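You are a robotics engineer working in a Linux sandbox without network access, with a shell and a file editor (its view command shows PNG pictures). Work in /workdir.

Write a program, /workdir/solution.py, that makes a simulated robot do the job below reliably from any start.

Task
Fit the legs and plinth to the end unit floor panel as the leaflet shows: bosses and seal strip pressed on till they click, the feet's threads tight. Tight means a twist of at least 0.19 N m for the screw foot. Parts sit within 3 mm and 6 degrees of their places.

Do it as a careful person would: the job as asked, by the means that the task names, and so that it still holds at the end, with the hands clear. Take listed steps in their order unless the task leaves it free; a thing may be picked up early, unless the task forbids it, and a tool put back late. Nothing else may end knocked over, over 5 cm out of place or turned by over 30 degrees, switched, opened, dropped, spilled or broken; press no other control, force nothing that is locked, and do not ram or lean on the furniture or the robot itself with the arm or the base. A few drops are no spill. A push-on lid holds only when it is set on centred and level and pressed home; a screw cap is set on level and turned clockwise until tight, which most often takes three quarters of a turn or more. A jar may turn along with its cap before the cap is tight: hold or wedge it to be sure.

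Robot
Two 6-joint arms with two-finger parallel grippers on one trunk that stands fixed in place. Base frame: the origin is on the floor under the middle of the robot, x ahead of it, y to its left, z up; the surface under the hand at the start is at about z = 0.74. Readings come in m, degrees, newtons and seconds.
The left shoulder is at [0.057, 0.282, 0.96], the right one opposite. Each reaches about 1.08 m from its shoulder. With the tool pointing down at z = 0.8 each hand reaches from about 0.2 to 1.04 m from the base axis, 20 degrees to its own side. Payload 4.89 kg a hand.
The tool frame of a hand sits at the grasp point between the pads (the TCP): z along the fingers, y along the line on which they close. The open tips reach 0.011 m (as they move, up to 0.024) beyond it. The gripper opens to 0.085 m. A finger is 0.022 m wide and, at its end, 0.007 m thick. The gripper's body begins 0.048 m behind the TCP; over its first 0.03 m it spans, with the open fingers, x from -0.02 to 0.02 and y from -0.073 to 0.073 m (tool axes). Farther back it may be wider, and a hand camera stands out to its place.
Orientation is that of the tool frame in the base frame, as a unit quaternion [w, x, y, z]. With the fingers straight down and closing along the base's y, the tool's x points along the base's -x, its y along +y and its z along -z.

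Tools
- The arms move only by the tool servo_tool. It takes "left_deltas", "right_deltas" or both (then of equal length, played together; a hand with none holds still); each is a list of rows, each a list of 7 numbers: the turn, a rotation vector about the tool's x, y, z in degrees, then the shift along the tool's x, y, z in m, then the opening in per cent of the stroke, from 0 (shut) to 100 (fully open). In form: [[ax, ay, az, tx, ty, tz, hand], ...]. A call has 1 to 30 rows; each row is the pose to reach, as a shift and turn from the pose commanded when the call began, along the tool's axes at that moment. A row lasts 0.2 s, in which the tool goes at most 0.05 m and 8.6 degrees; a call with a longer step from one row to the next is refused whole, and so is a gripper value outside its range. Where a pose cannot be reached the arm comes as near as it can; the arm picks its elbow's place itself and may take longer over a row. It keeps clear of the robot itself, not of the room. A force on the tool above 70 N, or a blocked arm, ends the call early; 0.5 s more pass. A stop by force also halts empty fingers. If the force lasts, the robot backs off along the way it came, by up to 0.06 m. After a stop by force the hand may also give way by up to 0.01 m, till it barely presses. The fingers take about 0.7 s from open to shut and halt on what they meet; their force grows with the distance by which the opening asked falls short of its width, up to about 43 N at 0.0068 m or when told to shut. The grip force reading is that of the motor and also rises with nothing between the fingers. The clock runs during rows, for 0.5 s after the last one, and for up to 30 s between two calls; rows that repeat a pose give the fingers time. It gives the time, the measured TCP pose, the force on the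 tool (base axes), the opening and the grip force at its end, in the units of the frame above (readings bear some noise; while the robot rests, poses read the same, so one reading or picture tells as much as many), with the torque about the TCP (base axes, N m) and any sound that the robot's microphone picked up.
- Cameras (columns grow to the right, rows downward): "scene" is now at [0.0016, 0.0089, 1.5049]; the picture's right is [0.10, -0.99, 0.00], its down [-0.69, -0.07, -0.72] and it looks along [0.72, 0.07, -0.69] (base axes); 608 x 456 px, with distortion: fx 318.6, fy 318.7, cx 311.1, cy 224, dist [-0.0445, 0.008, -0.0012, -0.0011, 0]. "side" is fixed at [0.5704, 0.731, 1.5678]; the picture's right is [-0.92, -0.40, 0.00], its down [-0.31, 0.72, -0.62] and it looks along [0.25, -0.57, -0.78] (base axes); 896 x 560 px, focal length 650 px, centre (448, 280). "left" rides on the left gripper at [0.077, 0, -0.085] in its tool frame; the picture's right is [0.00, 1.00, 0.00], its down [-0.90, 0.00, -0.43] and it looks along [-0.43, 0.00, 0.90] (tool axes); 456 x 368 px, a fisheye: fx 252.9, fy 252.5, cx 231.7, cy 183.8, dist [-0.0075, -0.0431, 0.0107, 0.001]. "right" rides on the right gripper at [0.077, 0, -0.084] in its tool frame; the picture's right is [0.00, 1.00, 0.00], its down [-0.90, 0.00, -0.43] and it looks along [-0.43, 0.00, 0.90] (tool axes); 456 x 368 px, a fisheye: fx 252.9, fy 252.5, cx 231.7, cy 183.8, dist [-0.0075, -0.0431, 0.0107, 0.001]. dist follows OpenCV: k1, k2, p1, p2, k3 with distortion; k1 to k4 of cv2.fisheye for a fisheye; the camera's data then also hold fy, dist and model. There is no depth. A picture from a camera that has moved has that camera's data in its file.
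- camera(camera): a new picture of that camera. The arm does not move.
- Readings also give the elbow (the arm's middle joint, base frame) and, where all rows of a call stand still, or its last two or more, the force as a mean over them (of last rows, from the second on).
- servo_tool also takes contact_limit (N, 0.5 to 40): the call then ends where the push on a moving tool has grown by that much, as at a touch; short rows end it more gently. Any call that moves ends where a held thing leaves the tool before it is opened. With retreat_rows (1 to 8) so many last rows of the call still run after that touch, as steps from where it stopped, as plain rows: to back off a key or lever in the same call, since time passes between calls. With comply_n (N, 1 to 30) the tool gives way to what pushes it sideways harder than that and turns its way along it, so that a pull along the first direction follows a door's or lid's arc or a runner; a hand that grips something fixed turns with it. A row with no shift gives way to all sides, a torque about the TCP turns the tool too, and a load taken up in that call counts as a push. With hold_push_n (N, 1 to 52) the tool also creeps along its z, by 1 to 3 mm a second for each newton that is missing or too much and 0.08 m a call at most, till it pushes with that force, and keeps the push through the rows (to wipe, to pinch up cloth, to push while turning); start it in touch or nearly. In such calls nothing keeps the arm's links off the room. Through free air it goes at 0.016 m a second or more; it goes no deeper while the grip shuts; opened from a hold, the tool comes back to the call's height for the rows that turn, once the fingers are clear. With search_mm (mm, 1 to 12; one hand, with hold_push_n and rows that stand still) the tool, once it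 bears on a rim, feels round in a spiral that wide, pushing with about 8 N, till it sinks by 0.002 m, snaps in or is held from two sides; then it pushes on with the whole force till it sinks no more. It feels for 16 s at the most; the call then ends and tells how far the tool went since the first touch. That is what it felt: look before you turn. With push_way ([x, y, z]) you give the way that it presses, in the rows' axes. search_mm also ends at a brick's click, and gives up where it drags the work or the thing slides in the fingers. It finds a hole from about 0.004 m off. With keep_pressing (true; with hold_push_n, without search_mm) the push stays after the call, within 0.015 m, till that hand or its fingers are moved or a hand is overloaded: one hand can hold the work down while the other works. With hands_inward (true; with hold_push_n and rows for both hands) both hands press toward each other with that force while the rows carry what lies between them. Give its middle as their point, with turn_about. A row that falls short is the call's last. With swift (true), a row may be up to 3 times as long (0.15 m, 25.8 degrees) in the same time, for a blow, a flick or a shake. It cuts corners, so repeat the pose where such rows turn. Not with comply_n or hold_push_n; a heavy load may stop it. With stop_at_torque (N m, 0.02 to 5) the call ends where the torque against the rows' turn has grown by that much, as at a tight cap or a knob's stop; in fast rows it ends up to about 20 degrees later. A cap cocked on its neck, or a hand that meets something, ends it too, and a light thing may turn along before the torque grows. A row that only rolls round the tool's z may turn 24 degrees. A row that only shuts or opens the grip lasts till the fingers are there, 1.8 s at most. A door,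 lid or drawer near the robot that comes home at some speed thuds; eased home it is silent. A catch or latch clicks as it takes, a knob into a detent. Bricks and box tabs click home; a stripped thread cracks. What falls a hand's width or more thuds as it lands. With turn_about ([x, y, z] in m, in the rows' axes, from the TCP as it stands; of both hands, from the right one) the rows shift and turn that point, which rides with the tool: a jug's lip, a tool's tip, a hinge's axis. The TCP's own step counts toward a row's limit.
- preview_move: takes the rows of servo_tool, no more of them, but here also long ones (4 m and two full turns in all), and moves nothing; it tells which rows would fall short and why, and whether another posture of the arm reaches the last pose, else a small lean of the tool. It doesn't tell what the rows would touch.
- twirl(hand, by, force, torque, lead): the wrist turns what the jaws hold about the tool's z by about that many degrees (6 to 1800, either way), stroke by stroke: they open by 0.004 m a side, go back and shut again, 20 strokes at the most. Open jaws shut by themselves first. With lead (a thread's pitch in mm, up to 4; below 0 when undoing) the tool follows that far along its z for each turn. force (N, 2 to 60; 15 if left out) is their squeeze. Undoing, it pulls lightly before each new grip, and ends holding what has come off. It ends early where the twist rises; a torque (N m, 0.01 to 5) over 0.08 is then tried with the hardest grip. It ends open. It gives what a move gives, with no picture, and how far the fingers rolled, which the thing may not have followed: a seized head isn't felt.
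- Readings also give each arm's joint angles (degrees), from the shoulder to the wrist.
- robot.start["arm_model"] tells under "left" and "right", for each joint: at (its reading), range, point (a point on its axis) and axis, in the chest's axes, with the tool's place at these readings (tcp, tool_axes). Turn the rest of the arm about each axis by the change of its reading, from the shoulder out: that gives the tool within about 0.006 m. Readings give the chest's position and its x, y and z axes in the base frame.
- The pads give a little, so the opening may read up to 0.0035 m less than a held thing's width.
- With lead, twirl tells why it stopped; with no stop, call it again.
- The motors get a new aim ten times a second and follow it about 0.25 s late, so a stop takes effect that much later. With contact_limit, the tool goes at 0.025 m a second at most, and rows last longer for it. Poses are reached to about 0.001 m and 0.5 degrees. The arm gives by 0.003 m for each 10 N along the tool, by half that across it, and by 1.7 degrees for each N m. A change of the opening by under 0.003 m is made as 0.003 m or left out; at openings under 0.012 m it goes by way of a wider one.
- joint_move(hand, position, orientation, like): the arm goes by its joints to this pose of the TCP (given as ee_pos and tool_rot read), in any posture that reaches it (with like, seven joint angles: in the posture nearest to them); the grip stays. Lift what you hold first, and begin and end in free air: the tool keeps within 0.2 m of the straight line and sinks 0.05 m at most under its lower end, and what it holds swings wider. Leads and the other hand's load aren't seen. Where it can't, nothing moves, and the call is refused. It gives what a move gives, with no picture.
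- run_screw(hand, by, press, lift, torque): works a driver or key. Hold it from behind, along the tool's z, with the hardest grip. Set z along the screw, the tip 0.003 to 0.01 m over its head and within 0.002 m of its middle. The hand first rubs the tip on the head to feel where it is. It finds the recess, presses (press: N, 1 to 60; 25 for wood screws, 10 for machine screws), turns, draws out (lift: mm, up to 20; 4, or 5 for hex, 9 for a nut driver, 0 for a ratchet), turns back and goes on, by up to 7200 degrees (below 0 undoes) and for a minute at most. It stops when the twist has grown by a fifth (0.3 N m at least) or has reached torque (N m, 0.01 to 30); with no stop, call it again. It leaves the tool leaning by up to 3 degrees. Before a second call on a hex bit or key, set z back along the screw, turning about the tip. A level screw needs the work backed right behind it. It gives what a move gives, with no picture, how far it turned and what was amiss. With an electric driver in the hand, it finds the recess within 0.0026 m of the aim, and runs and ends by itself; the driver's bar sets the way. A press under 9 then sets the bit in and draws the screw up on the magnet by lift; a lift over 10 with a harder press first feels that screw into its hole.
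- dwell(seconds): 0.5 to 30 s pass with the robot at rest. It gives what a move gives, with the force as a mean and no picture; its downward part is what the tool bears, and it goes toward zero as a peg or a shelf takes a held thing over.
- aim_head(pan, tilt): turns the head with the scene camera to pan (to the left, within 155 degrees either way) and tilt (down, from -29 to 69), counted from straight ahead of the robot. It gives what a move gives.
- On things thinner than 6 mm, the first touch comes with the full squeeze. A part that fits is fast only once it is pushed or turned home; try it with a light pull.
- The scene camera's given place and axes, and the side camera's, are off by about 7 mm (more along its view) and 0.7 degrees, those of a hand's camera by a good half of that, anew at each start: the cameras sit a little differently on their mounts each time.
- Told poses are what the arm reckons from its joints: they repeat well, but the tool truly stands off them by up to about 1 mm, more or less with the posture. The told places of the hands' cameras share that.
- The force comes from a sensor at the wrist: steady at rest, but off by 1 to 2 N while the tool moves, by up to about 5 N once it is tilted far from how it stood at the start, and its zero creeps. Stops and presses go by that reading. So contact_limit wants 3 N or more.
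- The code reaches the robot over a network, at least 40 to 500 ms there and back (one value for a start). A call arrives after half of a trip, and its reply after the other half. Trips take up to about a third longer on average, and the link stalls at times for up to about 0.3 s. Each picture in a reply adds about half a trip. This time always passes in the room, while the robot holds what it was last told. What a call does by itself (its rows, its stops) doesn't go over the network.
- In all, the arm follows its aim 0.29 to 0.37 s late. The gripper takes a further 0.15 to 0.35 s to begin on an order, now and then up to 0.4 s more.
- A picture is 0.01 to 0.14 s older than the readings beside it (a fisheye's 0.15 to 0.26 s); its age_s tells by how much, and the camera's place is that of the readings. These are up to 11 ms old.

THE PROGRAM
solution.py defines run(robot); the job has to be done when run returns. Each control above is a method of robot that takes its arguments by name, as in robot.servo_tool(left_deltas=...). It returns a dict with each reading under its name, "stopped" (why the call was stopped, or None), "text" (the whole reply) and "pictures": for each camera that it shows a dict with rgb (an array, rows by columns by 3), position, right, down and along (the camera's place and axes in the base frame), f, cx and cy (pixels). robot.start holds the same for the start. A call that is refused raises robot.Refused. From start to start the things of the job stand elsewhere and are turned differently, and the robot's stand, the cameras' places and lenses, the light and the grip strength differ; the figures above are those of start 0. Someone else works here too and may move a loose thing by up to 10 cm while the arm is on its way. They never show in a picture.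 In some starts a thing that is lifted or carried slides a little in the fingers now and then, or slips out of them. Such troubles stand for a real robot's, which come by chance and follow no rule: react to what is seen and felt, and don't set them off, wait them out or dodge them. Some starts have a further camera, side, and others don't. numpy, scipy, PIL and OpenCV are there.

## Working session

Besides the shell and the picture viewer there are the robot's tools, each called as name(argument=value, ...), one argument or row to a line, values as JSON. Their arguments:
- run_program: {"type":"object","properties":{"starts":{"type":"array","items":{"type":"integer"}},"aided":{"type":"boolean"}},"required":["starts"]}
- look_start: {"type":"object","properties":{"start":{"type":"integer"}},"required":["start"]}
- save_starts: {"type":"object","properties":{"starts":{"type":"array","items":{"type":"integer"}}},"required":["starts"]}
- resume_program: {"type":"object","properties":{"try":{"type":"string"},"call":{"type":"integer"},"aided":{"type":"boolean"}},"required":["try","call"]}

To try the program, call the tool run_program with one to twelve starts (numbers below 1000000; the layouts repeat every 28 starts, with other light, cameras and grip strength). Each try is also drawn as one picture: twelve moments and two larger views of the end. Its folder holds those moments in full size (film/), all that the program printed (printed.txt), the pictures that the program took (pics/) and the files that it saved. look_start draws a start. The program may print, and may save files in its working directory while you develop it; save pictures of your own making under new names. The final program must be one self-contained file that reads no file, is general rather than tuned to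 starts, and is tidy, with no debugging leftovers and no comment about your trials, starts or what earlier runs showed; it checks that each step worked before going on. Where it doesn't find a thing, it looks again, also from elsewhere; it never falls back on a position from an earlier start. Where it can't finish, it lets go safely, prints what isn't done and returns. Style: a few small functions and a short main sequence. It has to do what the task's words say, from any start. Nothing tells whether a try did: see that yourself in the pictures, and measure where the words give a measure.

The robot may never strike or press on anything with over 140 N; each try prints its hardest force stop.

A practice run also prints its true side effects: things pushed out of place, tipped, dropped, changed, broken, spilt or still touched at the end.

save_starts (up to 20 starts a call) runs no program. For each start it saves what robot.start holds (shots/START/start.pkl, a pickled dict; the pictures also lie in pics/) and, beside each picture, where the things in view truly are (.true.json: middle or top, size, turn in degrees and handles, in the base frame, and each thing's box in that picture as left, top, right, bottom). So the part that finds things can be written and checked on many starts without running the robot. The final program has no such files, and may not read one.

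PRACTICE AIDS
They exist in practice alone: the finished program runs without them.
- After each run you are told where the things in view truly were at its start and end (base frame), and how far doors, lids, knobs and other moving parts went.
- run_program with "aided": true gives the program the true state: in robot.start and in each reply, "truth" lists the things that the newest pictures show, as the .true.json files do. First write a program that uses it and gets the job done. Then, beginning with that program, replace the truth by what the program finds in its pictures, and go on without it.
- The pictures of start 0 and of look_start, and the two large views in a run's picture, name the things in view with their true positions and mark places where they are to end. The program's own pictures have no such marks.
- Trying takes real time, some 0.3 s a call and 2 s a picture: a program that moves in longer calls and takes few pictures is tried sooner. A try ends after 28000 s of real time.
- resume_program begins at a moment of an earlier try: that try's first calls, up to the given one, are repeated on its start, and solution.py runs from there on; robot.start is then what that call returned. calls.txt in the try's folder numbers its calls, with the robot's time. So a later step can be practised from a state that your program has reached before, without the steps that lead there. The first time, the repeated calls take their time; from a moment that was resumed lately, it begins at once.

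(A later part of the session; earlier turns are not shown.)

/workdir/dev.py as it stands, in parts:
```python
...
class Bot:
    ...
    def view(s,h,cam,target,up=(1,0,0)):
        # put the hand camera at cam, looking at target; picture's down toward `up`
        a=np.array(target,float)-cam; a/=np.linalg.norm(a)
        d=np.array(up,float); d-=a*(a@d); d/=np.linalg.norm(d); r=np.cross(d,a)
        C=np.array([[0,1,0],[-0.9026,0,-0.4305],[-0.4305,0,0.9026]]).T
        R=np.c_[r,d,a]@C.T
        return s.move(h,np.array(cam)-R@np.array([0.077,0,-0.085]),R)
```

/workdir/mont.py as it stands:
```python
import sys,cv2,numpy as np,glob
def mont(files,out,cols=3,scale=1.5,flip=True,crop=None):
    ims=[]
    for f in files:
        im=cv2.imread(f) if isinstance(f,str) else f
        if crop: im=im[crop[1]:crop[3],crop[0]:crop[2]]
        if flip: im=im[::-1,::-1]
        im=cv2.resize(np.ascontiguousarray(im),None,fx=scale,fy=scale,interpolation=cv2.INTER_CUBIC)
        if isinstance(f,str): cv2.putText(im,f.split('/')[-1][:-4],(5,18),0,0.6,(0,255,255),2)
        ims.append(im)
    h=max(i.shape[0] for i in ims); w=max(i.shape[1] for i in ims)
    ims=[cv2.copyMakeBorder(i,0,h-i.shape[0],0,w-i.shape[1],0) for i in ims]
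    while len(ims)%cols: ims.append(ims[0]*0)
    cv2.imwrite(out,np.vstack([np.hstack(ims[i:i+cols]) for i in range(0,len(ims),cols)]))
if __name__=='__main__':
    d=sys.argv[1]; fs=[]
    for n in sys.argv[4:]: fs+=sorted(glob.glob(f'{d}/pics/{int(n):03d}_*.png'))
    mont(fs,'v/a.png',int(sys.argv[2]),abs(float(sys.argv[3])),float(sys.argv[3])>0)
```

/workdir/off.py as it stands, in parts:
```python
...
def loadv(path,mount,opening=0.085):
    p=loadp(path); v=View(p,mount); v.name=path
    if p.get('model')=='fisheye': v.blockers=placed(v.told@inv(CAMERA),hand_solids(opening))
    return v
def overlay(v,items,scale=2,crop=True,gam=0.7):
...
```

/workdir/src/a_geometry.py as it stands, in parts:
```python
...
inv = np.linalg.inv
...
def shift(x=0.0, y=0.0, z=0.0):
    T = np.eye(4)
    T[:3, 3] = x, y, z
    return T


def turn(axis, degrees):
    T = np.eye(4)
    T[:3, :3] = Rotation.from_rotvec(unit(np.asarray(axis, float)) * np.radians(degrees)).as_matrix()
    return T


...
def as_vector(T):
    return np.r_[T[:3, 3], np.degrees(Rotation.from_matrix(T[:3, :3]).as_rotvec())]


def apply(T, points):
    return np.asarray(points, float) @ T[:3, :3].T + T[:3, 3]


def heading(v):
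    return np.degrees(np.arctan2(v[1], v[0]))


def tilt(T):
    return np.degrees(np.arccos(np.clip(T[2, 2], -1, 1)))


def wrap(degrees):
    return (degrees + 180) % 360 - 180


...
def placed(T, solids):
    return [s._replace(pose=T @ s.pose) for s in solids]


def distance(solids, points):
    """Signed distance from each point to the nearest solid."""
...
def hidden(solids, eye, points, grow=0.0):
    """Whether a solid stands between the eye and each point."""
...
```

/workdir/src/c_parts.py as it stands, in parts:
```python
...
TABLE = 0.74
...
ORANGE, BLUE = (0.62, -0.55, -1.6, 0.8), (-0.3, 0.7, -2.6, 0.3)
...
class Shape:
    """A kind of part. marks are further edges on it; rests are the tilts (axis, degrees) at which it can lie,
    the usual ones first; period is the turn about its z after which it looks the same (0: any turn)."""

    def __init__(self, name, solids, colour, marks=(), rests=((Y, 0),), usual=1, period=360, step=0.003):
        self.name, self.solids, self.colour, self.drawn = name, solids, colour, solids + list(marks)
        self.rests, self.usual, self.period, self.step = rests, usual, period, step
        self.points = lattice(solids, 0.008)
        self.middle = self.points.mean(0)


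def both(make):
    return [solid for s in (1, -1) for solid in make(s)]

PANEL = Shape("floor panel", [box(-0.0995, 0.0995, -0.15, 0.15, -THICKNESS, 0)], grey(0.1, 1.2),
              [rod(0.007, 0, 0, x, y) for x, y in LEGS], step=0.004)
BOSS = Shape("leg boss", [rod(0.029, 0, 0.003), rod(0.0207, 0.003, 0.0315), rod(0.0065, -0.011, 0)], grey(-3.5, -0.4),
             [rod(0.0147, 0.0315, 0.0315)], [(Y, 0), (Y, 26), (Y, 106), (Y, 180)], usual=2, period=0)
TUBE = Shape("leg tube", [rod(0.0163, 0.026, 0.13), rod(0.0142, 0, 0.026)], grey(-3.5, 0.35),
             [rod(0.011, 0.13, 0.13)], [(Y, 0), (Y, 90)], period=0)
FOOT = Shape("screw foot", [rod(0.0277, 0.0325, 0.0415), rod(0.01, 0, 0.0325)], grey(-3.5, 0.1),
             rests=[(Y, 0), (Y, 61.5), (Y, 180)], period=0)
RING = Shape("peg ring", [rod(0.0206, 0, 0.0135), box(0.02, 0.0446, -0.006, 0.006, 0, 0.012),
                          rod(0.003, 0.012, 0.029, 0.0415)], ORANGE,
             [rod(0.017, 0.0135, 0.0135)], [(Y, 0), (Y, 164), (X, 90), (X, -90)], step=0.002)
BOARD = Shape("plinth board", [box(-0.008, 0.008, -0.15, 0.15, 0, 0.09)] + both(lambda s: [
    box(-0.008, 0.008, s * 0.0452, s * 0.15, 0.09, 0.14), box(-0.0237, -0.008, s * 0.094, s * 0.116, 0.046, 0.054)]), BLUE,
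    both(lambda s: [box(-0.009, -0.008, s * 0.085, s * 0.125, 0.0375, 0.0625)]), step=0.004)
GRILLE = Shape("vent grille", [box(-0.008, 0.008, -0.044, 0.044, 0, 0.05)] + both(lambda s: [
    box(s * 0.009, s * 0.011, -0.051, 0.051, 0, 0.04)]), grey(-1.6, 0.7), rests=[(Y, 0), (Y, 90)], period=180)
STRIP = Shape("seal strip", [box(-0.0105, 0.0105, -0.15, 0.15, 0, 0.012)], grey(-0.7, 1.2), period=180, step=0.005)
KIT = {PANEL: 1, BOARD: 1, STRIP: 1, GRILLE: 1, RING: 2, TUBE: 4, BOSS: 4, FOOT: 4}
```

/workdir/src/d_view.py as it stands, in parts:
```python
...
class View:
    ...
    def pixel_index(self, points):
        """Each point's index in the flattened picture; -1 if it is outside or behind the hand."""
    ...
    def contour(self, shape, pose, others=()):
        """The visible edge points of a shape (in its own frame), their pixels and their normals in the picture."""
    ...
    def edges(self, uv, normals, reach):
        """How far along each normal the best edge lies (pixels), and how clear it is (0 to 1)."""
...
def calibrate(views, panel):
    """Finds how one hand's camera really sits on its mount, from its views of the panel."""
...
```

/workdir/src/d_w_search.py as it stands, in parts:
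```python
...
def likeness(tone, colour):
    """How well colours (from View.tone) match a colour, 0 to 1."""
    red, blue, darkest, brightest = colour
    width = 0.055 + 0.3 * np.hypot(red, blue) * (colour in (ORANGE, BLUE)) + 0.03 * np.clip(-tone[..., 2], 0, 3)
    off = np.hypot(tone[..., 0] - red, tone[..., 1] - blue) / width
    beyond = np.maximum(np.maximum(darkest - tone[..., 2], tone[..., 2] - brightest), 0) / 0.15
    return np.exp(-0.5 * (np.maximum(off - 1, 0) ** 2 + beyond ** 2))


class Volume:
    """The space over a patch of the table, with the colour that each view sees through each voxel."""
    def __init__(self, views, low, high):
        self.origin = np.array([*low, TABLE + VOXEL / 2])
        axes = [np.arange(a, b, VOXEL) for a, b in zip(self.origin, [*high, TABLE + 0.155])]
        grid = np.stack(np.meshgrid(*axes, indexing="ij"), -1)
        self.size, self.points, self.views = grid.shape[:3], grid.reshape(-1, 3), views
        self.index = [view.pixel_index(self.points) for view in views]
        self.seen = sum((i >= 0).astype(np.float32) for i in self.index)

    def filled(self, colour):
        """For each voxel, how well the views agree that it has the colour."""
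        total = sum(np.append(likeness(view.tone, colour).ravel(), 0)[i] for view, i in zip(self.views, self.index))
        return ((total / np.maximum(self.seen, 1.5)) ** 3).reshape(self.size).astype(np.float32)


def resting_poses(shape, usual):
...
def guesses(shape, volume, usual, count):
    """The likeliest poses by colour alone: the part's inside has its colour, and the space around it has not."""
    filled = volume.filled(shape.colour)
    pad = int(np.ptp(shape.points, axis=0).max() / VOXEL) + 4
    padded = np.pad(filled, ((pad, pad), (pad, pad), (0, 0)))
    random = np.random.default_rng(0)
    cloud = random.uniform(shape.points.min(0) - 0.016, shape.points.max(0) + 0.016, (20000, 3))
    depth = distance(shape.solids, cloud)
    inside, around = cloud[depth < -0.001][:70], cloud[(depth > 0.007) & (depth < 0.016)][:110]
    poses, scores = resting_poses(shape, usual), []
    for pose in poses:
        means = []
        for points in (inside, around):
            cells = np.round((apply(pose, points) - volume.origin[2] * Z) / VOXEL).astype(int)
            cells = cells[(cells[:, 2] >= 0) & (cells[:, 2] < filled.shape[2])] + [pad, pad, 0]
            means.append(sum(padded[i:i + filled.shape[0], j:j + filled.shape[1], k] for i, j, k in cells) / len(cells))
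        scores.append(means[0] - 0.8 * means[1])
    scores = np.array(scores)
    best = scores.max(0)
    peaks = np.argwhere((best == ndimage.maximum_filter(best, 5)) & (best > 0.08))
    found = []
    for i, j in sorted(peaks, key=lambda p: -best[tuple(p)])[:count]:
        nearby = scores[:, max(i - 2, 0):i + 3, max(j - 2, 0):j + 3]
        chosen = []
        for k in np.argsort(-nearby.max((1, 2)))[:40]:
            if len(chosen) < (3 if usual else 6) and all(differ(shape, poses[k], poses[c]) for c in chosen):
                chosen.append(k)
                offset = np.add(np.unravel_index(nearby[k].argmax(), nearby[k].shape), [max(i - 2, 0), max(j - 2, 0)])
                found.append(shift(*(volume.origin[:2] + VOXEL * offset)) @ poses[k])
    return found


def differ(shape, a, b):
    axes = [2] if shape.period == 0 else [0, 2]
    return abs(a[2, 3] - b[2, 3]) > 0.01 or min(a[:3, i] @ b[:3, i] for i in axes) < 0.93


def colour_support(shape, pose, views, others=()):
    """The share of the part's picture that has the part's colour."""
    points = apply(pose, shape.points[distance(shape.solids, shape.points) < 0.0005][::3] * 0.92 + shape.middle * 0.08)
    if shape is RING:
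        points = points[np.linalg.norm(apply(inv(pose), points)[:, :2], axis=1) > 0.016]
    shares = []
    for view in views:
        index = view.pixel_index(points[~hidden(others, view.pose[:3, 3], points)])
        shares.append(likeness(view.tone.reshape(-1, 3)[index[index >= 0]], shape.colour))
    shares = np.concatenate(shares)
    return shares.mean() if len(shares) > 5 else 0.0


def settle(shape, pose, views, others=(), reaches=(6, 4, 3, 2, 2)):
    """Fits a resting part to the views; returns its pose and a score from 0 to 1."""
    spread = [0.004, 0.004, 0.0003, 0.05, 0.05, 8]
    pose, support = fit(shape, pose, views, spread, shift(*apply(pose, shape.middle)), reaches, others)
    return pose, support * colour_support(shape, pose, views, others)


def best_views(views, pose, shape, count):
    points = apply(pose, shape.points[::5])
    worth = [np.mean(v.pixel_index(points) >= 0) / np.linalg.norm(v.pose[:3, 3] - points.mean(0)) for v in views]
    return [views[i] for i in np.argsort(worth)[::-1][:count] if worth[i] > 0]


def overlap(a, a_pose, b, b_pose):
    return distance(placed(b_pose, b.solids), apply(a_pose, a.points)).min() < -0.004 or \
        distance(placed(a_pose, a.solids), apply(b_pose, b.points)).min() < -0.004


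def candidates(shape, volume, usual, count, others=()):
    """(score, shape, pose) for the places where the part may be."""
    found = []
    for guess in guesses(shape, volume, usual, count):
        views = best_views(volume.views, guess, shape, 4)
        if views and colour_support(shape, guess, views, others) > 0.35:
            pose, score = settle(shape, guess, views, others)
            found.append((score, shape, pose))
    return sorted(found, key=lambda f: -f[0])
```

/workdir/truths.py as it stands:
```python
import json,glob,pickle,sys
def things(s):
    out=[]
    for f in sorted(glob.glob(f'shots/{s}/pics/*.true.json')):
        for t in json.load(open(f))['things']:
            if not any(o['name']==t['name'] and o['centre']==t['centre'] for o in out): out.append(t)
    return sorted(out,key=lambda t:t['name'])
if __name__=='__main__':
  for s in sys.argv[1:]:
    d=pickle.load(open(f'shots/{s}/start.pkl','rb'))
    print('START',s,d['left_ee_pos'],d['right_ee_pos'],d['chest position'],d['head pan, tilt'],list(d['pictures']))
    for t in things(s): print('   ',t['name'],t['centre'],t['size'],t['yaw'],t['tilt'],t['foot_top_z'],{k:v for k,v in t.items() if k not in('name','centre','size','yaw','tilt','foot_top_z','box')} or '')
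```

```bash
cd /workdir && export OMP_NUM_THREADS=1 && python3 - <<'E'
import re
p='src/c_parts.py'; s=open(p).read()
s=s.replace("self.name, self.solids, self.colour, self.drawn = name, solids, colour, solids + list(marks)",
"self.name, self.solids, self.colour, self.marks = name, solids, colour, list(marks)\n        self.drawn = solids + self.marks")
s+='''class Part:
    """One of the kit's parts and where it is."""

    def __init__(self, shape, pose):
        self.shape, self.pose, self.fitted = shape, pose, False

    @property
    def solids(self):
        return placed(self.pose, self.shape.solids)

    @property
    def middle(self):
        return apply(self.pose, self.shape.middle)


def solids_of(parts):
    return [solid for part in parts for solid in part.solids]


'''
s=s.replace("FOOT: 4}\n\nclass","FOOT: 4}\n\n\nclass")
open(p,'w').write(s)
p='src/d_w_search.py'; s=open(p).read()
s=s.replace("""    width = 0.055 + 0.3 * np.hypot(red, blue) * (colour in (ORANGE, BLUE)) + 0.03 * np.clip(-tone[..., 2], 0, 3)
""","""    width = {ORANGE: 0.17, BLUE: 0.28}.get(colour, 0.055) + 0.03 * np.clip(-tone[..., 2], 0, 3)
""")
s=s.replace("""        self.seen = sum((i >= 0).astype(np.float32) for i in self.index)
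""","""        self.seen = sum((i >= 0).astype(np.float32) for i in self.index)
        self.vacant = np.ones(len(self.points), bool)

    def remove(self, part, margin=0.004):
        corners = apply(part.pose, part.shape.points)
        near = ((self.points > corners.min(0) - margin) & (self.points < corners.max(0) + margin)).all(1)
        self.vacant[near] &= distance(part.solids, self.points[near]) > margin
""")
s=s.replace("return ((total / np.maximum(self.seen, 1.5)) ** 3)","return (self.vacant * (total / np.maximum(self.seen, 1.5)) ** 3)")
s=s.replace("""        chosen = []
        for k in np.argsort(-nearby.max((1, 2)))[:40]:
            if len(chosen) < (3 if usual else 6) and all(differ(shape, poses[k], poses[c]) for c in chosen):
                chosen.append(k)
""","""        chosen = []
        for k in np.argsort(-nearby.max((1, 2))):
            alike = [c for c in chosen if abs(tilt(poses[c]) - tilt(poses[k])) < 1]
            if len(alike) < 2 and all(differ(shape, poses[k], poses[c]) for c in alike):
                chosen.append(k)
""")
s=s[:s.index("def candidates")]+'''def facing(shape, pose, views):
    """Of a pose and its half turn, the one whose marks are where the pictures show edges."""
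    marks = Shape(shape.name, shape.solids, shape.colour, step=0.002)
    marks.drawn = shape.marks

    def evidence(T):
        contours = [(view, *view.contour(marks, T)[1:]) for view in views]
        return sum((view.edges(uv, normals, 2)[1] - 0.25).sum() for view, uv, normals in contours if len(uv))

    return max((pose, pose @ turn(Z, 180)), key=evidence)


def discover(volume, wanted, known, usual=True):
    """The wanted parts ({shape: count}) that the volume's views show, besides the known ones."""
    pool, found, others = [], [], solids_of(known)
    for part in known:
        volume.remove(part)
    for shape, count in wanted.items():
        for guess in guesses(shape, volume, usual, count + 4) if count else ():
            views = best_views(volume.views, guess, shape, 4)
            if views and colour_support(shape, guess, views, others) > 0.3:
                pose, score = settle(shape, guess, views, others)
                pool.append((score, Part(shape, pose), views))
    for score, part, views in sorted(pool, key=lambda entry: -entry[0]):
        lacking = wanted[part.shape] > sum(p.shape is part.shape for p in found)
        if score > 0.33 and lacking and not any(overlap(part, p) for p in known + found):
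            if part.shape in (PANEL, BOARD):
                part.pose = settle(part.shape, facing(part.shape, part.pose, views), views, others)[0]
            part.score = score
            found.append(part)
    return found


'''
s=s.replace('''def overlap(a, a_pose, b, b_pose):
    return distance(placed(b_pose, b.solids), apply(a_pose, a.points)).min() < -0.004 or \\
        distance(placed(a_pose, a.solids), apply(b_pose, b.points)).min() < -0.004
''','''def overlap(a, b):
    return any(distance(p.solids, apply(q.pose, q.shape.points)).min() < -0.004 for p, q in ((a, b), (b, a)))
''')
open(p,'w').write(s)
E
cat > t_survey.py <<'E'
from off import *
from truths import things
import time
NAMES={'end unit floor panel':PANEL,'leg boss':BOSS,'leg tube':TUBE,'screw foot':FOOT,'plinth peg ring':RING,'notched plinth board':BOARD,'plinth vent grille':GRILLE}
def report(parts,st):
    T=things(st)
    for sh in KIT:
        out=[]
        for q in parts:
            if q.shape is not sh: continue
            p=q.pose; m=apply(p,(sh.points.min(0)+sh.points.max(0))/2); tr=sorted([(np.linalg.norm(np.array(t['centre'])[:2]-m[:2]),t['yaw'],t['tilt']) for t in T if NAMES[t['name']] is sh] or [(1,0,0)])[0]
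            out.append(f'{q.score:.2f} '+(f'e{tr[0]*1000:.1f}'+(f' y{wrap(heading(p[:3,0])-tr[1]-90):.0f}' if sh.period else f' t{tilt(p):.0f}/{tr[2]}' if tr[2] or tilt(p)>3 else '') if tr[0]<.03 else f'({m[0]:.3f},{m[1]:.3f})'))
        print('  ',sh.name,' | '.join(out),'MISSING' if len(out)<KIT[sh] else '')
if __name__=='__main__':
  for d in sys.argv[1:]:
    st=int(d.split('start')[1])%28; t0=time.time()
    V={h:[loadv(f,np.eye(4)) for f in sorted(glob.glob(d+f'/pics/*_{h}.png'))[1:6]] for h in('left','right')}
    vol=Volume(V['left'][:1]+V['right'][:1],(0.6,-0.3),(1.0,0.4))
    parts=discover(vol,{PANEL:1},[]); print(d)
    for h in V:
        M,P,s=calibrate(V[h],parts[0].pose); print(h,(as_vector(M)*[1e3,1e3,1e3,1,1,1]).round(2),as_vector(P).round(4),round(s,2))
        for v in V[h]: v.mount=M
    parts[0].pose=settle(PANEL,P,V['left']+V['right'])[0]
    vol=Volume(V['left']+V['right'],(0.595,P[1,3]-0.5),(1.03,P[1,3]+0.44))
    for g in ([BOARD],[TUBE,FOOT,BOSS,RING],[STRIP,GRILLE]): parts+=discover(vol,{s:KIT[s] for s in g},parts)
    report(parts,st); print(round(time.time()-t0,1))
E
python3 t_survey.py runs/006_start{1,7} > /tmp/a.txt & python3 t_survey.py runs/006_start{15,23}; wait; cat /tmp/a.txt
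```

```text
runs/006_start15
left [ 1.01 -2.49 -2.43 -0.06 -0.05 -0.16] [ 0.808  -0.0223  0.7576  0.0289  0.0224 -4.5618] 0.83
right [-1.64  2.01  1.48 -0.37 -0.06 -0.07] [ 0.8072 -0.0222  0.7577  0.0435  0.0247 -4.6325] 0.84
   floor panel 0.53 e0.7 y0 
   plinth board 0.36 e10.0 y6 
   seal strip 0.77 (0.656,-0.014) 
   vent grille  MISSING
   peg ring 0.68 e0.8 y1 MISSING
   leg tube 0.76 e0.6 | 0.71 e0.8 | 0.70 e1.2 | 0.69 e0.6 
   leg boss 0.70 e0.9 | 0.65 e0.8 | 0.57 e0.5 t26/27 | 0.46 e1.2 t26/27 
   screw foot 0.73 (0.915,-0.247) | 0.72 e0.8 | 0.64 e0.8 | 0.57 e0.2 
19.2
runs/006_start23
left [-2.22 -2.94  6.29 -0.18  0.12 -0.24] [ 0.7932  0.0528  0.7583 -0.0018 -0.0176 -0.9132] 0.9
right [ 3.74  3.73 -8.12 -0.11  0.24  0.19] [ 0.7929  0.0527  0.7581  0.0056 -0.0195 -0.8973] 0.85
   floor panel 0.42 e0.3 y0 
   plinth board  MISSING
   seal strip 0.77 (0.644,0.046) 
   vent grille 0.71 e0.3 y-0 
   peg ring  MISSING
   leg tube 0.77 e0.3 | 0.74 e0.5 | 0.70 e0.3 | 0.67 e0.2 
   leg boss 0.69 e0.5 | 0.67 e0.4 | 0.64 e0.4 | 0.63 e0.4 
   screw foot 0.76 e0.3 | 0.76 e0.5 | 0.62 (0.965,-0.291) | 0.61 e0.3 
16.5
runs/006_start1
left [ 1.59  1.4   2.47 -0.12  0.02  0.17] [7.8450e-01 3.1300e-02 7.5790e-01 3.0000e-04 4.0000e-04 1.4985e+00] 0.77
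right [-1.22 -0.92  4.01  0.25  0.07  0.15] [0.7854 0.0315 0.7579 0.0184 0.0021 1.8668] 0.81
   floor panel 0.43 e0.4 y-0 
   plinth board 0.36 e9.5 y4 
   seal strip 0.71 (0.631,-0.012) 
   vent grille 0.69 e1.1 y0 
   peg ring  MISSING
   leg tube 0.68 e0.5 | 0.67 e0.7 | 0.65 e0.8 | 0.65 e1.3 
   leg boss 0.66 e0.9 | 0.62 e1.1 | 0.61 e1.0 | 0.47 e1.0 t26/26 
   screw foot 0.64 e0.9 | 0.63 e1.3 | 0.60 e0.6 | 0.44 (0.906,-0.347) 
19.4
runs/006_start7
left [ 2.14 -4.31  3.83 -0.14  0.07 -0.06] [ 8.059000e-01  1.692000e-01  7.585000e-01 -5.460000e-02 -1.200000e-02
  1.788439e+02] 0.83
right [-0.54  0.97  4.34  0.35  0.21  0.14] [ 8.058000e-01  1.691000e-01  7.584000e-01 -4.830000e-02 -3.450000e-02
  1.787327e+02] 0.92
   floor panel 0.63 e1.4 y-0 
   plinth board 0.41 e29.2 y7 
   seal strip 0.86 (0.631,-0.096) 
   vent grille 0.40 (0.939,-0.326) 
   peg ring 0.61 e0.6 y-1 MISSING
   leg tube 0.76 e1.3 | 0.74 e1.1 | 0.72 e1.0 | 0.68 e0.8 
   leg boss 0.67 e1.2 | 0.64 e1.5 | 0.63 e1.5 | 0.62 e1.3 
   screw foot 0.79 e1.2 | 0.77 e1.4 | 0.74 e1.0 | 0.42 (1.005,-0.310) 
17.8
```

```bash
cd /workdir && export OMP_NUM_THREADS=1 && cat > t_c.py <<'E'
from off import *
from truths import things
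ims=[]
for st in (1,7,15,23):
    d=f'runs/006_start{st}'
    V=[loadv(f,np.eye(4)) for h in ('left','right') for f in sorted(glob.glob(d+f'/pics/*_{h}.png'))[1:6]]
    for v in (V[2],V[6],V[7]):
        rgb=np.asarray(v.lens['rgb'])[:,:,::-1]
        l=np.dstack([likeness(v.tone,BLUE),likeness(v.tone,GRILLE.colour),likeness(v.tone,ORANGE)])
        ims+=[rgb.copy(),(255*l).astype(np.uint8)]
mont(ims,'v/a.png',6,0.72)
E
python3 t_c.py
```

```text
(no output)
```

View /workdir/v/a.png

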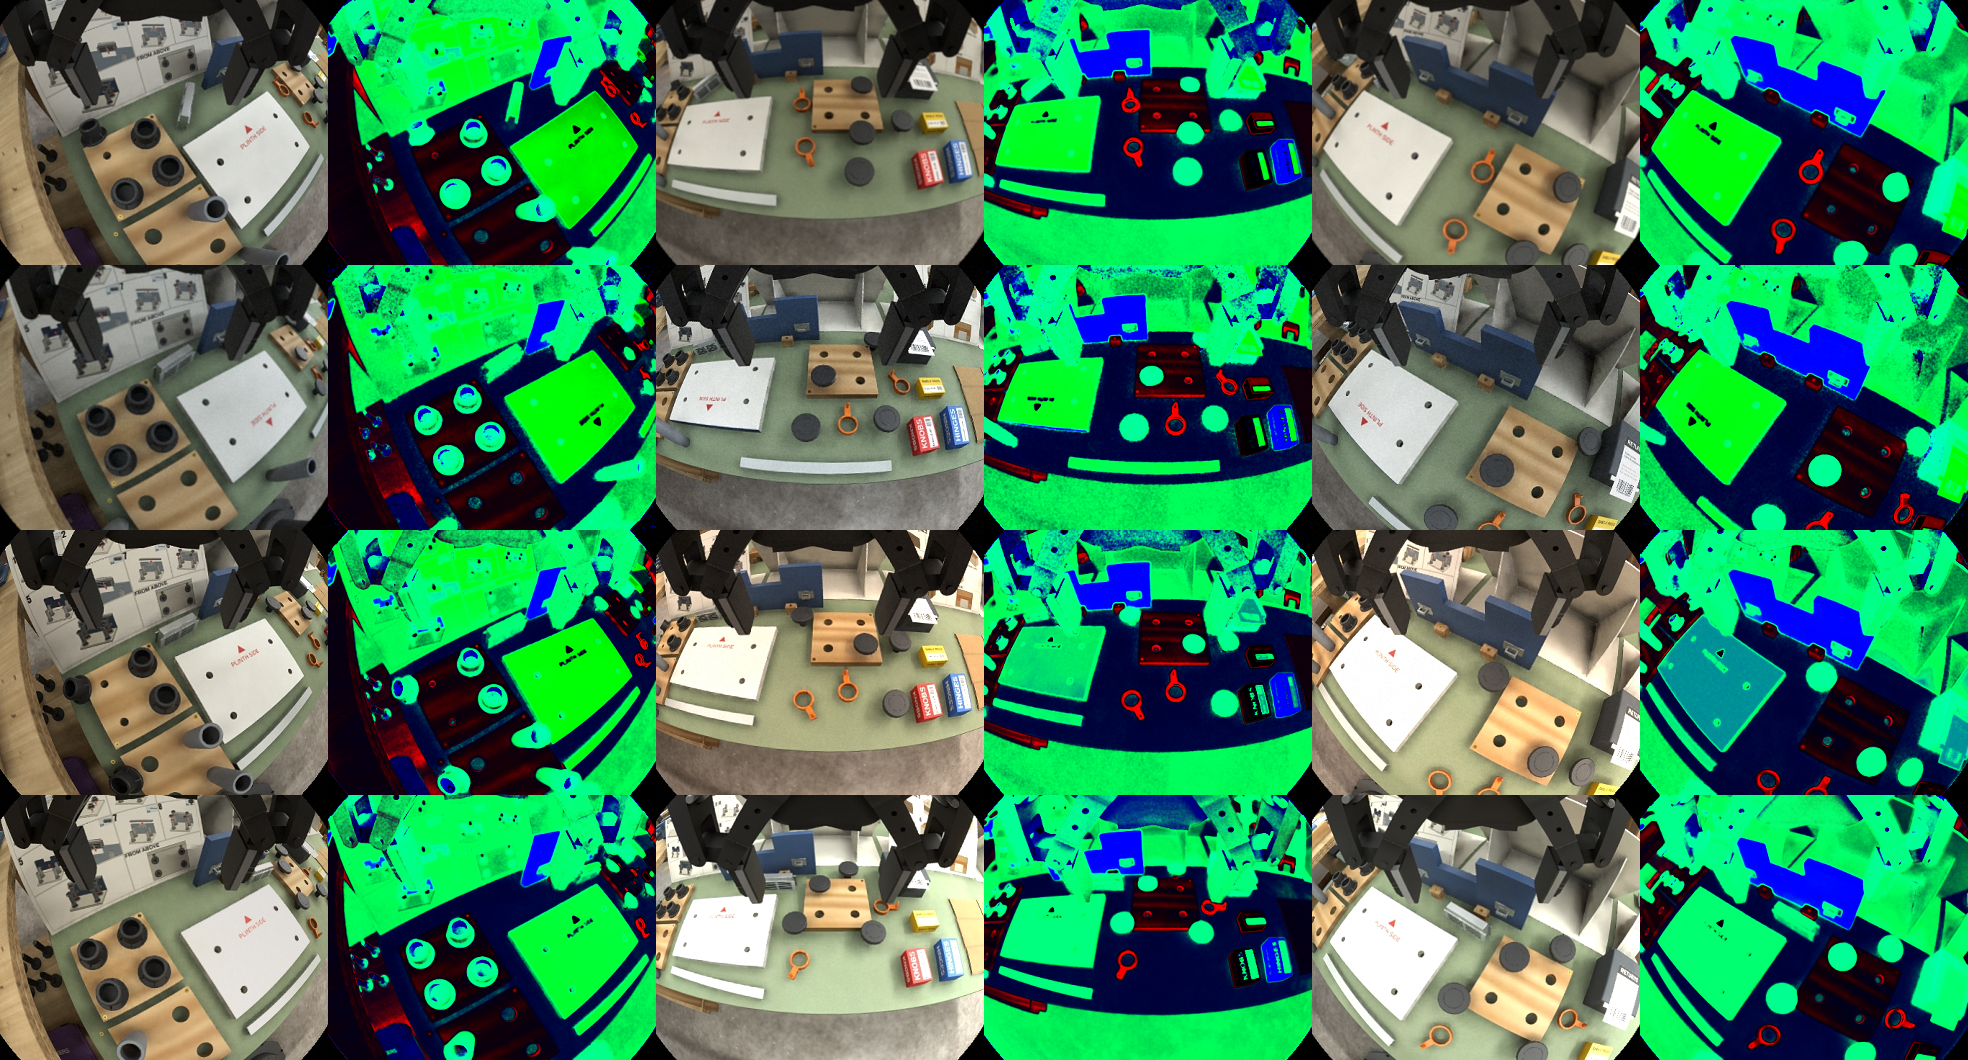

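```bash
cd /workdir && export OMP_NUM_THREADS=1 && python3 - <<'E'
p='src/c_parts.py'; s=open(p).read()
s=s.replace('''period is the turn about its z after which it looks the same (0: any turn)."""

    def __init__(self, name, solids, colour, marks=(), rests=((Y, 0),), usual=1, period=360, step=0.003):''','''period is the turn about its z after which it looks the same (0: any turn);
    bore is the radius of a hole right through it."""

    def __init__(self, name, solids, colour, marks=(), rests=((Y, 0),), usual=1, period=360, step=0.003, bore=-1):''')
s=s.replace('''        self.middle = self.points.mean(0)
''','''        self.middle = self.points.mean(0)
        cloud = np.random.default_rng(0).uniform(self.points.min(0) - 0.016, self.points.max(0) + 0.016, (20000, 3))
        depth = np.maximum(distance(solids, cloud), bore - np.hypot(cloud[:, 0], cloud[:, 1]))
        self.inside, self.around = cloud[depth < -0.001][:90], cloud[(depth > 0.007) & (depth < 0.016)][:110]
''')
s=s.replace("(X, -90)], step=0.002)","(X, -90)], step=0.002, bore=0.017)")
open(p,'w').write(s)
p='src/d_w_search.py'; s=open(p).read()
s=s.replace('''    random = np.random.default_rng(0)
    cloud = random.uniform(shape.points.min(0) - 0.016, shape.points.max(0) + 0.016, (20000, 3))
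    depth = distance(shape.solids, cloud)
    inside, around = cloud[depth < -0.001][:70], cloud[(depth > 0.007) & (depth < 0.016)][:110]
''','')
s=s.replace("for points in (inside, around):","for points in (shape.inside, shape.around):")
s=s.replace('''    points = apply(pose, shape.points[distance(shape.solids, shape.points) < 0.0005][::3] * 0.92 + shape.middle * 0.08)
    if shape is RING:
        points = points[np.linalg.norm(apply(inv(pose), points)[:, :2], axis=1) > 0.016]
    shares = []
''','''    points, shares = apply(pose, shape.inside), []
''')
s=s.replace('''def settle(''','''def align(shape, pose, views, others=()):
    """Slides and turns a resting part till its silhouette covers its colour best."""
    maps = [np.append(cv2.blur(likeness(view.tone, shape.colour), (3, 3)).ravel(), np.nan) for view in views]
    size = np.ptp(shape.points)
    for step in (0.004, 0.004, 0.002):
        middle = shift(*apply(pose, shape.middle))
        tries = np.array([middle @ shift(x * step, y * step) @ turn(Z, np.degrees(2 * a * step / size)) @ inv(middle)
                          for x, y, a in itertools.product((0, -2, -1, 1, 2), repeat=3)])
        inside, around = apply(pose, shape.inside), apply(pose, shape.around)
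        score = np.zeros(len(tries))
        for view, image in zip(views, maps):
            eye = view.pose[:3, 3]
            beside = around[~hidden(placed(pose, shape.solids), eye, 2 * around - eye, 0.003)]
            for points, sign in ((inside, 1), (beside[beside[:, 2] > TABLE], -1)):
                points = points[~hidden(others, eye, points)]
                moved = points @ tries[:, :3, :3].transpose(0, 2, 1) + tries[:, None, :3, 3]
                seen = image[view.pixel_index(moved.reshape(-1, 3))].reshape(len(tries), -1)
                score += sign * np.nansum(seen - 0.5, axis=1)
        pose = tries[score.argmax()] @ pose
    return pose


def settle(''')
s=s.replace("pose, score = settle(shape, guess, views, others)","pose, score = settle(shape, align(shape, guess, views, others) if shape.period else guess, views, others)")
open(p,'w').write(s)
E
python3 t_survey.py runs/006_start{1,7} > /tmp/a.txt & python3 t_survey.py runs/006_start{15,23}; wait; cat /tmp/a.txt
```

```text
runs/006_start15
left [ 1.   -2.47 -2.44 -0.06 -0.05 -0.16] [ 0.808  -0.0223  0.7576  0.0292  0.0225 -4.5623] 0.83
right [-1.64  2.02  1.47 -0.37 -0.06 -0.07] [ 0.8072 -0.0222  0.7577  0.0438  0.0248 -4.6314] 0.84
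   floor panel 0.54 e0.7 y0 
   plinth board 0.70 e0.7 y-0 
   seal strip 0.80 (0.656,-0.014) 
   vent grille  MISSING
   peg ring 0.64 e0.8 y1 | 0.54 e0.6 y-0 
   leg tube 0.76 e0.6 | 0.74 e0.8 | 0.72 e1.2 | 0.69 e0.6 
   leg boss 0.75 e0.9 | 0.70 e0.8 | 0.67 e0.4 t26/27 | 0.65 e0.5 t26/27 
   screw foot 0.76 (0.915,-0.247) | 0.75 e0.8 | 0.68 e0.5 | 0.66 e0.2 
24.0
runs/006_start23
left [-2.29 -3.16  6.53 -0.19  0.13 -0.25] [ 0.7932  0.0528  0.758   0.0141 -0.0166 -0.8951] 0.9
right [ 3.75  3.46 -7.86 -0.11  0.23  0.22] [ 0.793   0.0527  0.7578  0.0221 -0.0182 -0.9183] 0.86
   floor panel 0.45 e0.3 y0 
   plinth board 0.40 e7.7 y4 
   seal strip 0.81 (0.644,0.046) 
   vent grille 0.71 e0.4 y-0 
   peg ring 0.61 e0.5 y-0 | 0.54 e0.1 y0 
   leg tube 0.78 e0.2 | 0.76 e0.4 | 0.72 e0.2 | 0.67 e0.1 
   leg boss 0.73 e0.3 | 0.72 e0.3 | 0.69 e0.2 | 0.68 e0.2 
   screw foot 0.79 e0.4 | 0.77 e0.4 | 0.69 e0.5 | 0.68 (0.965,-0.291) 
23.4
runs/006_start1
left [ 1.6   1.44  2.44 -0.11  0.02  0.17] [ 7.8450e-01  3.1300e-02  7.5790e-01  3.0000e-04 -2.8000e-03  1.4943e+00] 0.77
right [-1.21 -0.88  3.97  0.25  0.07  0.14] [ 7.8540e-01  3.1500e-02  7.5790e-01  1.8200e-02 -1.1000e-03  1.8732e+00] 0.81
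   floor panel 0.44 e0.4 y-0 
   plinth board 0.39 e8.7 y4 
   seal strip 0.74 (0.631,-0.012) 
   vent grille 0.69 e1.1 y0 
   peg ring 0.68 e0.7 y1 | 0.61 e1.6 y0 
   leg tube 0.70 e0.7 | 0.68 e0.5 | 0.65 e0.8 | 0.64 e1.3 
   leg boss 0.69 e0.9 | 0.66 e1.1 | 0.66 e1.0 | 0.64 e0.7 t26/26 
   screw foot 0.67 e0.9 | 0.65 e1.3 | 0.62 e0.6 | 0.53 (0.907,-0.347) 
24.2
runs/006_start7
left [ 2.14 -4.32  3.85 -0.14  0.07 -0.06] [ 8.059000e-01  1.692000e-01  7.584000e-01 -5.490000e-02 -1.210000e-02
  1.788447e+02] 0.83
right [-0.54  0.96  4.35  0.35  0.21  0.14] [ 8.058000e-01  1.691000e-01  7.584000e-01 -4.850000e-02 -3.460000e-02
  1.787323e+02] 0.92
   floor panel 0.64 e1.4 y-0 
   plinth board 0.49 e9.2 y4 
   seal strip 0.86 (0.631,-0.097) 
   vent grille  MISSING
   peg ring 0.66 e0.6 y-1 | 0.61 e0.3 y1 
   leg tube 0.77 e1.3 | 0.74 e1.1 | 0.72 e1.0 | 0.68 e0.8 
   leg boss 0.72 e1.2 | 0.69 e1.5 | 0.68 e1.3 | 0.68 e1.5 
   screw foot 0.80 e1.2 | 0.80 e1.0 | 0.79 e1.4 | 0.43 (1.005,-0.310) 
24.1
```

```bash
cd /workdir && export OMP_NUM_THREADS=1 && cat > t_b.py <<'E'
from off import *
np.set_printoptions(suppress=True,precision=3)
ims=[]
for st in (1,7):
    d=f'runs/006_start{st}'
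    V={h:[loadv(f,np.eye(4)) for f in sorted(glob.glob(d+f'/pics/*_{h}.png'))[1:6]] for h in('left','right')}
    vol=Volume(V['left'][:1]+V['right'][:1],(0.6,-0.3),(1.0,0.4))
    parts=discover(vol,{PANEL:1},[])
    for h in V:
        M,P,s=calibrate(V[h],parts[0].pose)
        for v in V[h]: v.mount=M
    vol=Volume(V['left']+V['right'],(0.595,P[1,3]-0.5),(1.03,P[1,3]+0.44))
    for g in guesses(BOARD,vol,True,2):
        vs=best_views(vol.views,g,BOARD,4); a=align(BOARD,g,vs); b,s=settle(BOARD,a,vs)
        print(as_vector(g),as_vector(a),as_vector(b),s)
        if len(ims)<4*(1+(st==7)): ims+=[overlay(v,[(BOARD,a)],1,False) for v in vs]
mont(ims,'v/a.png',4,1.1)
E
python3 t_b.py
```

```text
[ 1.02  -0.104  0.746  0.     0.     0.   ] [ 1.    -0.101  0.746  0.     0.     3.82 ] [ 0.994 -0.1    0.746 -0.013 -0.003  5.083] 0.3895036527370633
[   1.015   -0.109    0.746   -0.      -0.    -175.   ] [   1.003   -0.099    0.746   -0.      -0.    -174.236] [   0.998   -0.1      0.746    0.007   -0.016 -174.129] 0.36105820668569616
[  1.025  -0.284   0.746   0.      0.    180.   ] [   1.015   -0.286    0.746   -0.      -0.    -172.361] [   1.018   -0.291    0.746   -0.      -0.001 -171.875] 0.2518343945465675
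[   1.015   -0.289    0.746   -0.      -0.    -145.   ] [   1.003   -0.273    0.746   -0.      -0.    -146.528] [   1.      -0.275    0.746    0.004   -0.001 -145.759] 0.26654272342951435
[1.02  0.049 0.746 0.    0.    0.   ] [1.002 0.053 0.746 0.    0.    3.82 ] [ 0.997  0.051  0.746  0.    -0.001  6.163] 0.46604627745989113
[   1.015    0.044    0.746   -0.      -0.    -175.   ] [  0.999   0.058   0.746   0.      0.    177.361] [  1.      0.051   0.746   0.009  -0.013 179.724] 0.4827235188755081
[   1.       0.054    0.746   -0.      -0.    -170.   ] [   1.006    0.06     0.746   -0.      -0.    -176.875] [   1.001    0.051    0.746    0.001    0.017 -178.505] 0.4553292281670531
[1.01  0.054 0.746 0.    0.    5.   ] [1.    0.052 0.746 0.    0.    3.472] [0.994 0.051 0.746 0.006 0.    5.074] 0.489214566824494
```

View /workdir/v/a.png

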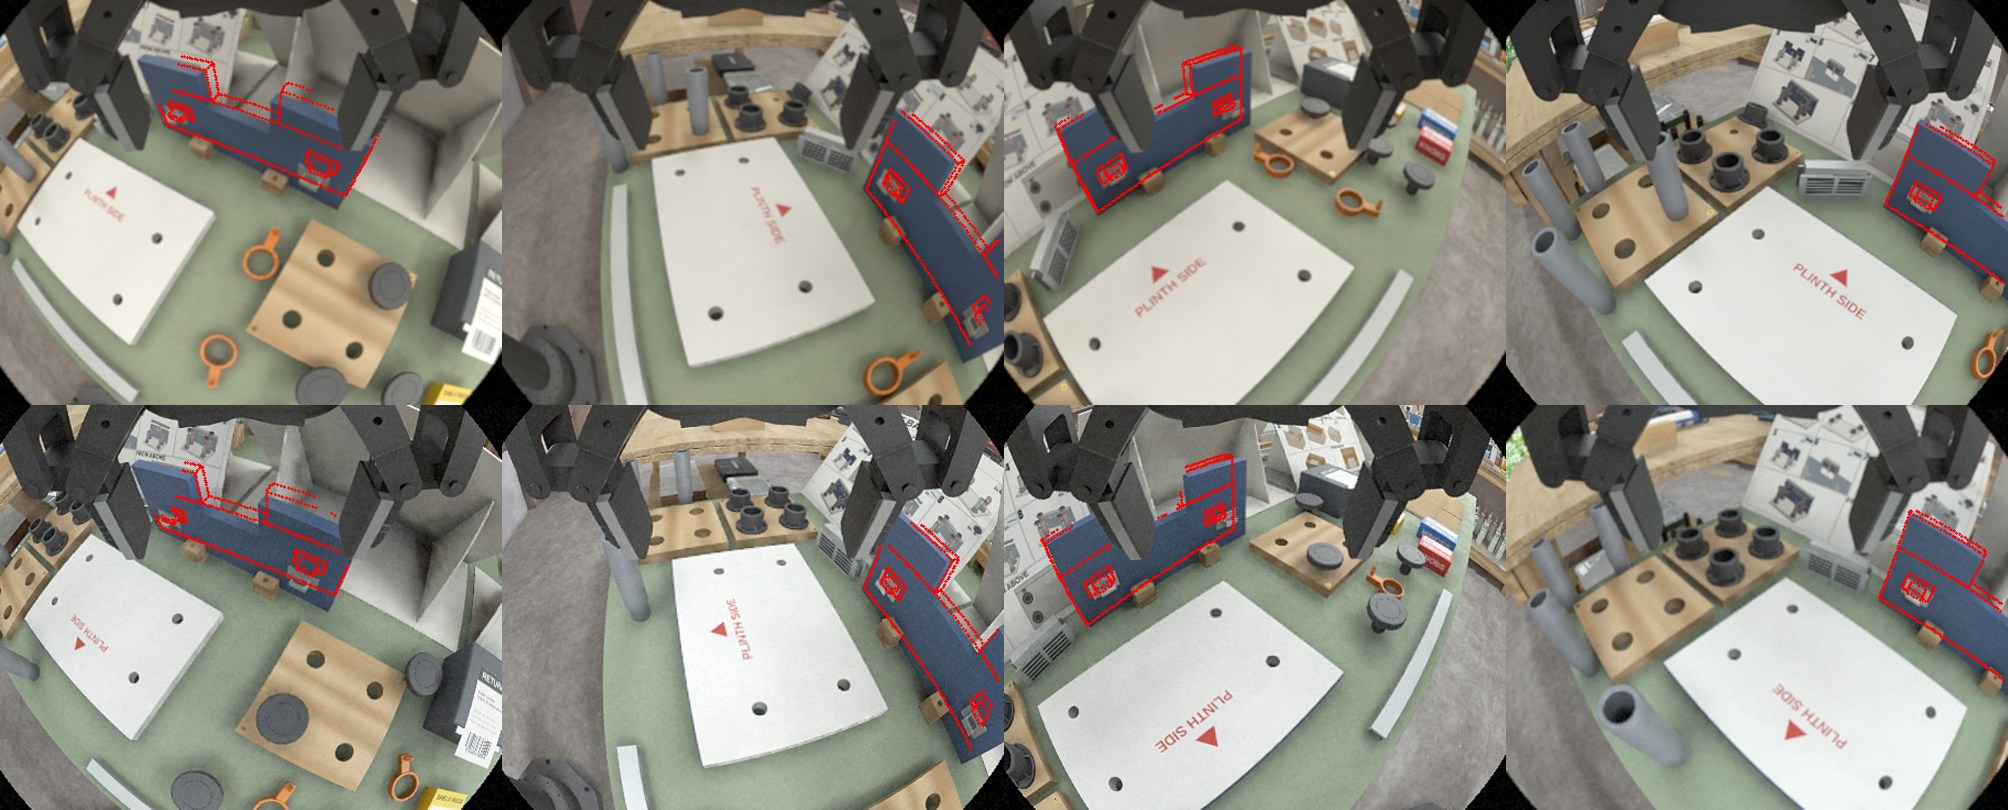

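```bash
cd /workdir && export OMP_NUM_THREADS=1 && sed -i 's/    for step in (0.004, 0.004, 0.002):/    for step in (0.01, 0.007, 0.004, 0.002)[0 if size > 0.2 else 2:]:/' src/d_w_search.py && python3 t_survey.py runs/006_start{1,7} > /tmp/a.txt & cd /workdir; sleep 1; python3 t_survey.py runs/006_start{15,23} | grep -E "board|ring|grille|runs"; wait; cat /tmp/a.txt | grep -E "board|ring|grille|runs"
```

```text
runs/006_start15
   plinth board 0.66 e0.7 y-0 
   vent grille  MISSING
   peg ring 0.64 e0.8 y1 | 0.54 e0.6 y-0 
runs/006_start23
   plinth board 0.56 e0.2 y0 
   vent grille 0.71 e0.4 y-0 
   peg ring 0.61 e0.5 y-0 | 0.54 e0.2 y0 
runs/006_start1
   plinth board 0.65 e1.6 y0 
   vent grille 0.69 e1.1 y0 
   peg ring 0.67 e0.7 y0 | 0.61 e1.6 y-0 
runs/006_start7
   plinth board 0.49 e9.2 y4 
   vent grille  MISSING
   peg ring 0.65 e0.6 y-1 | 0.61 e0.3 y1 
```

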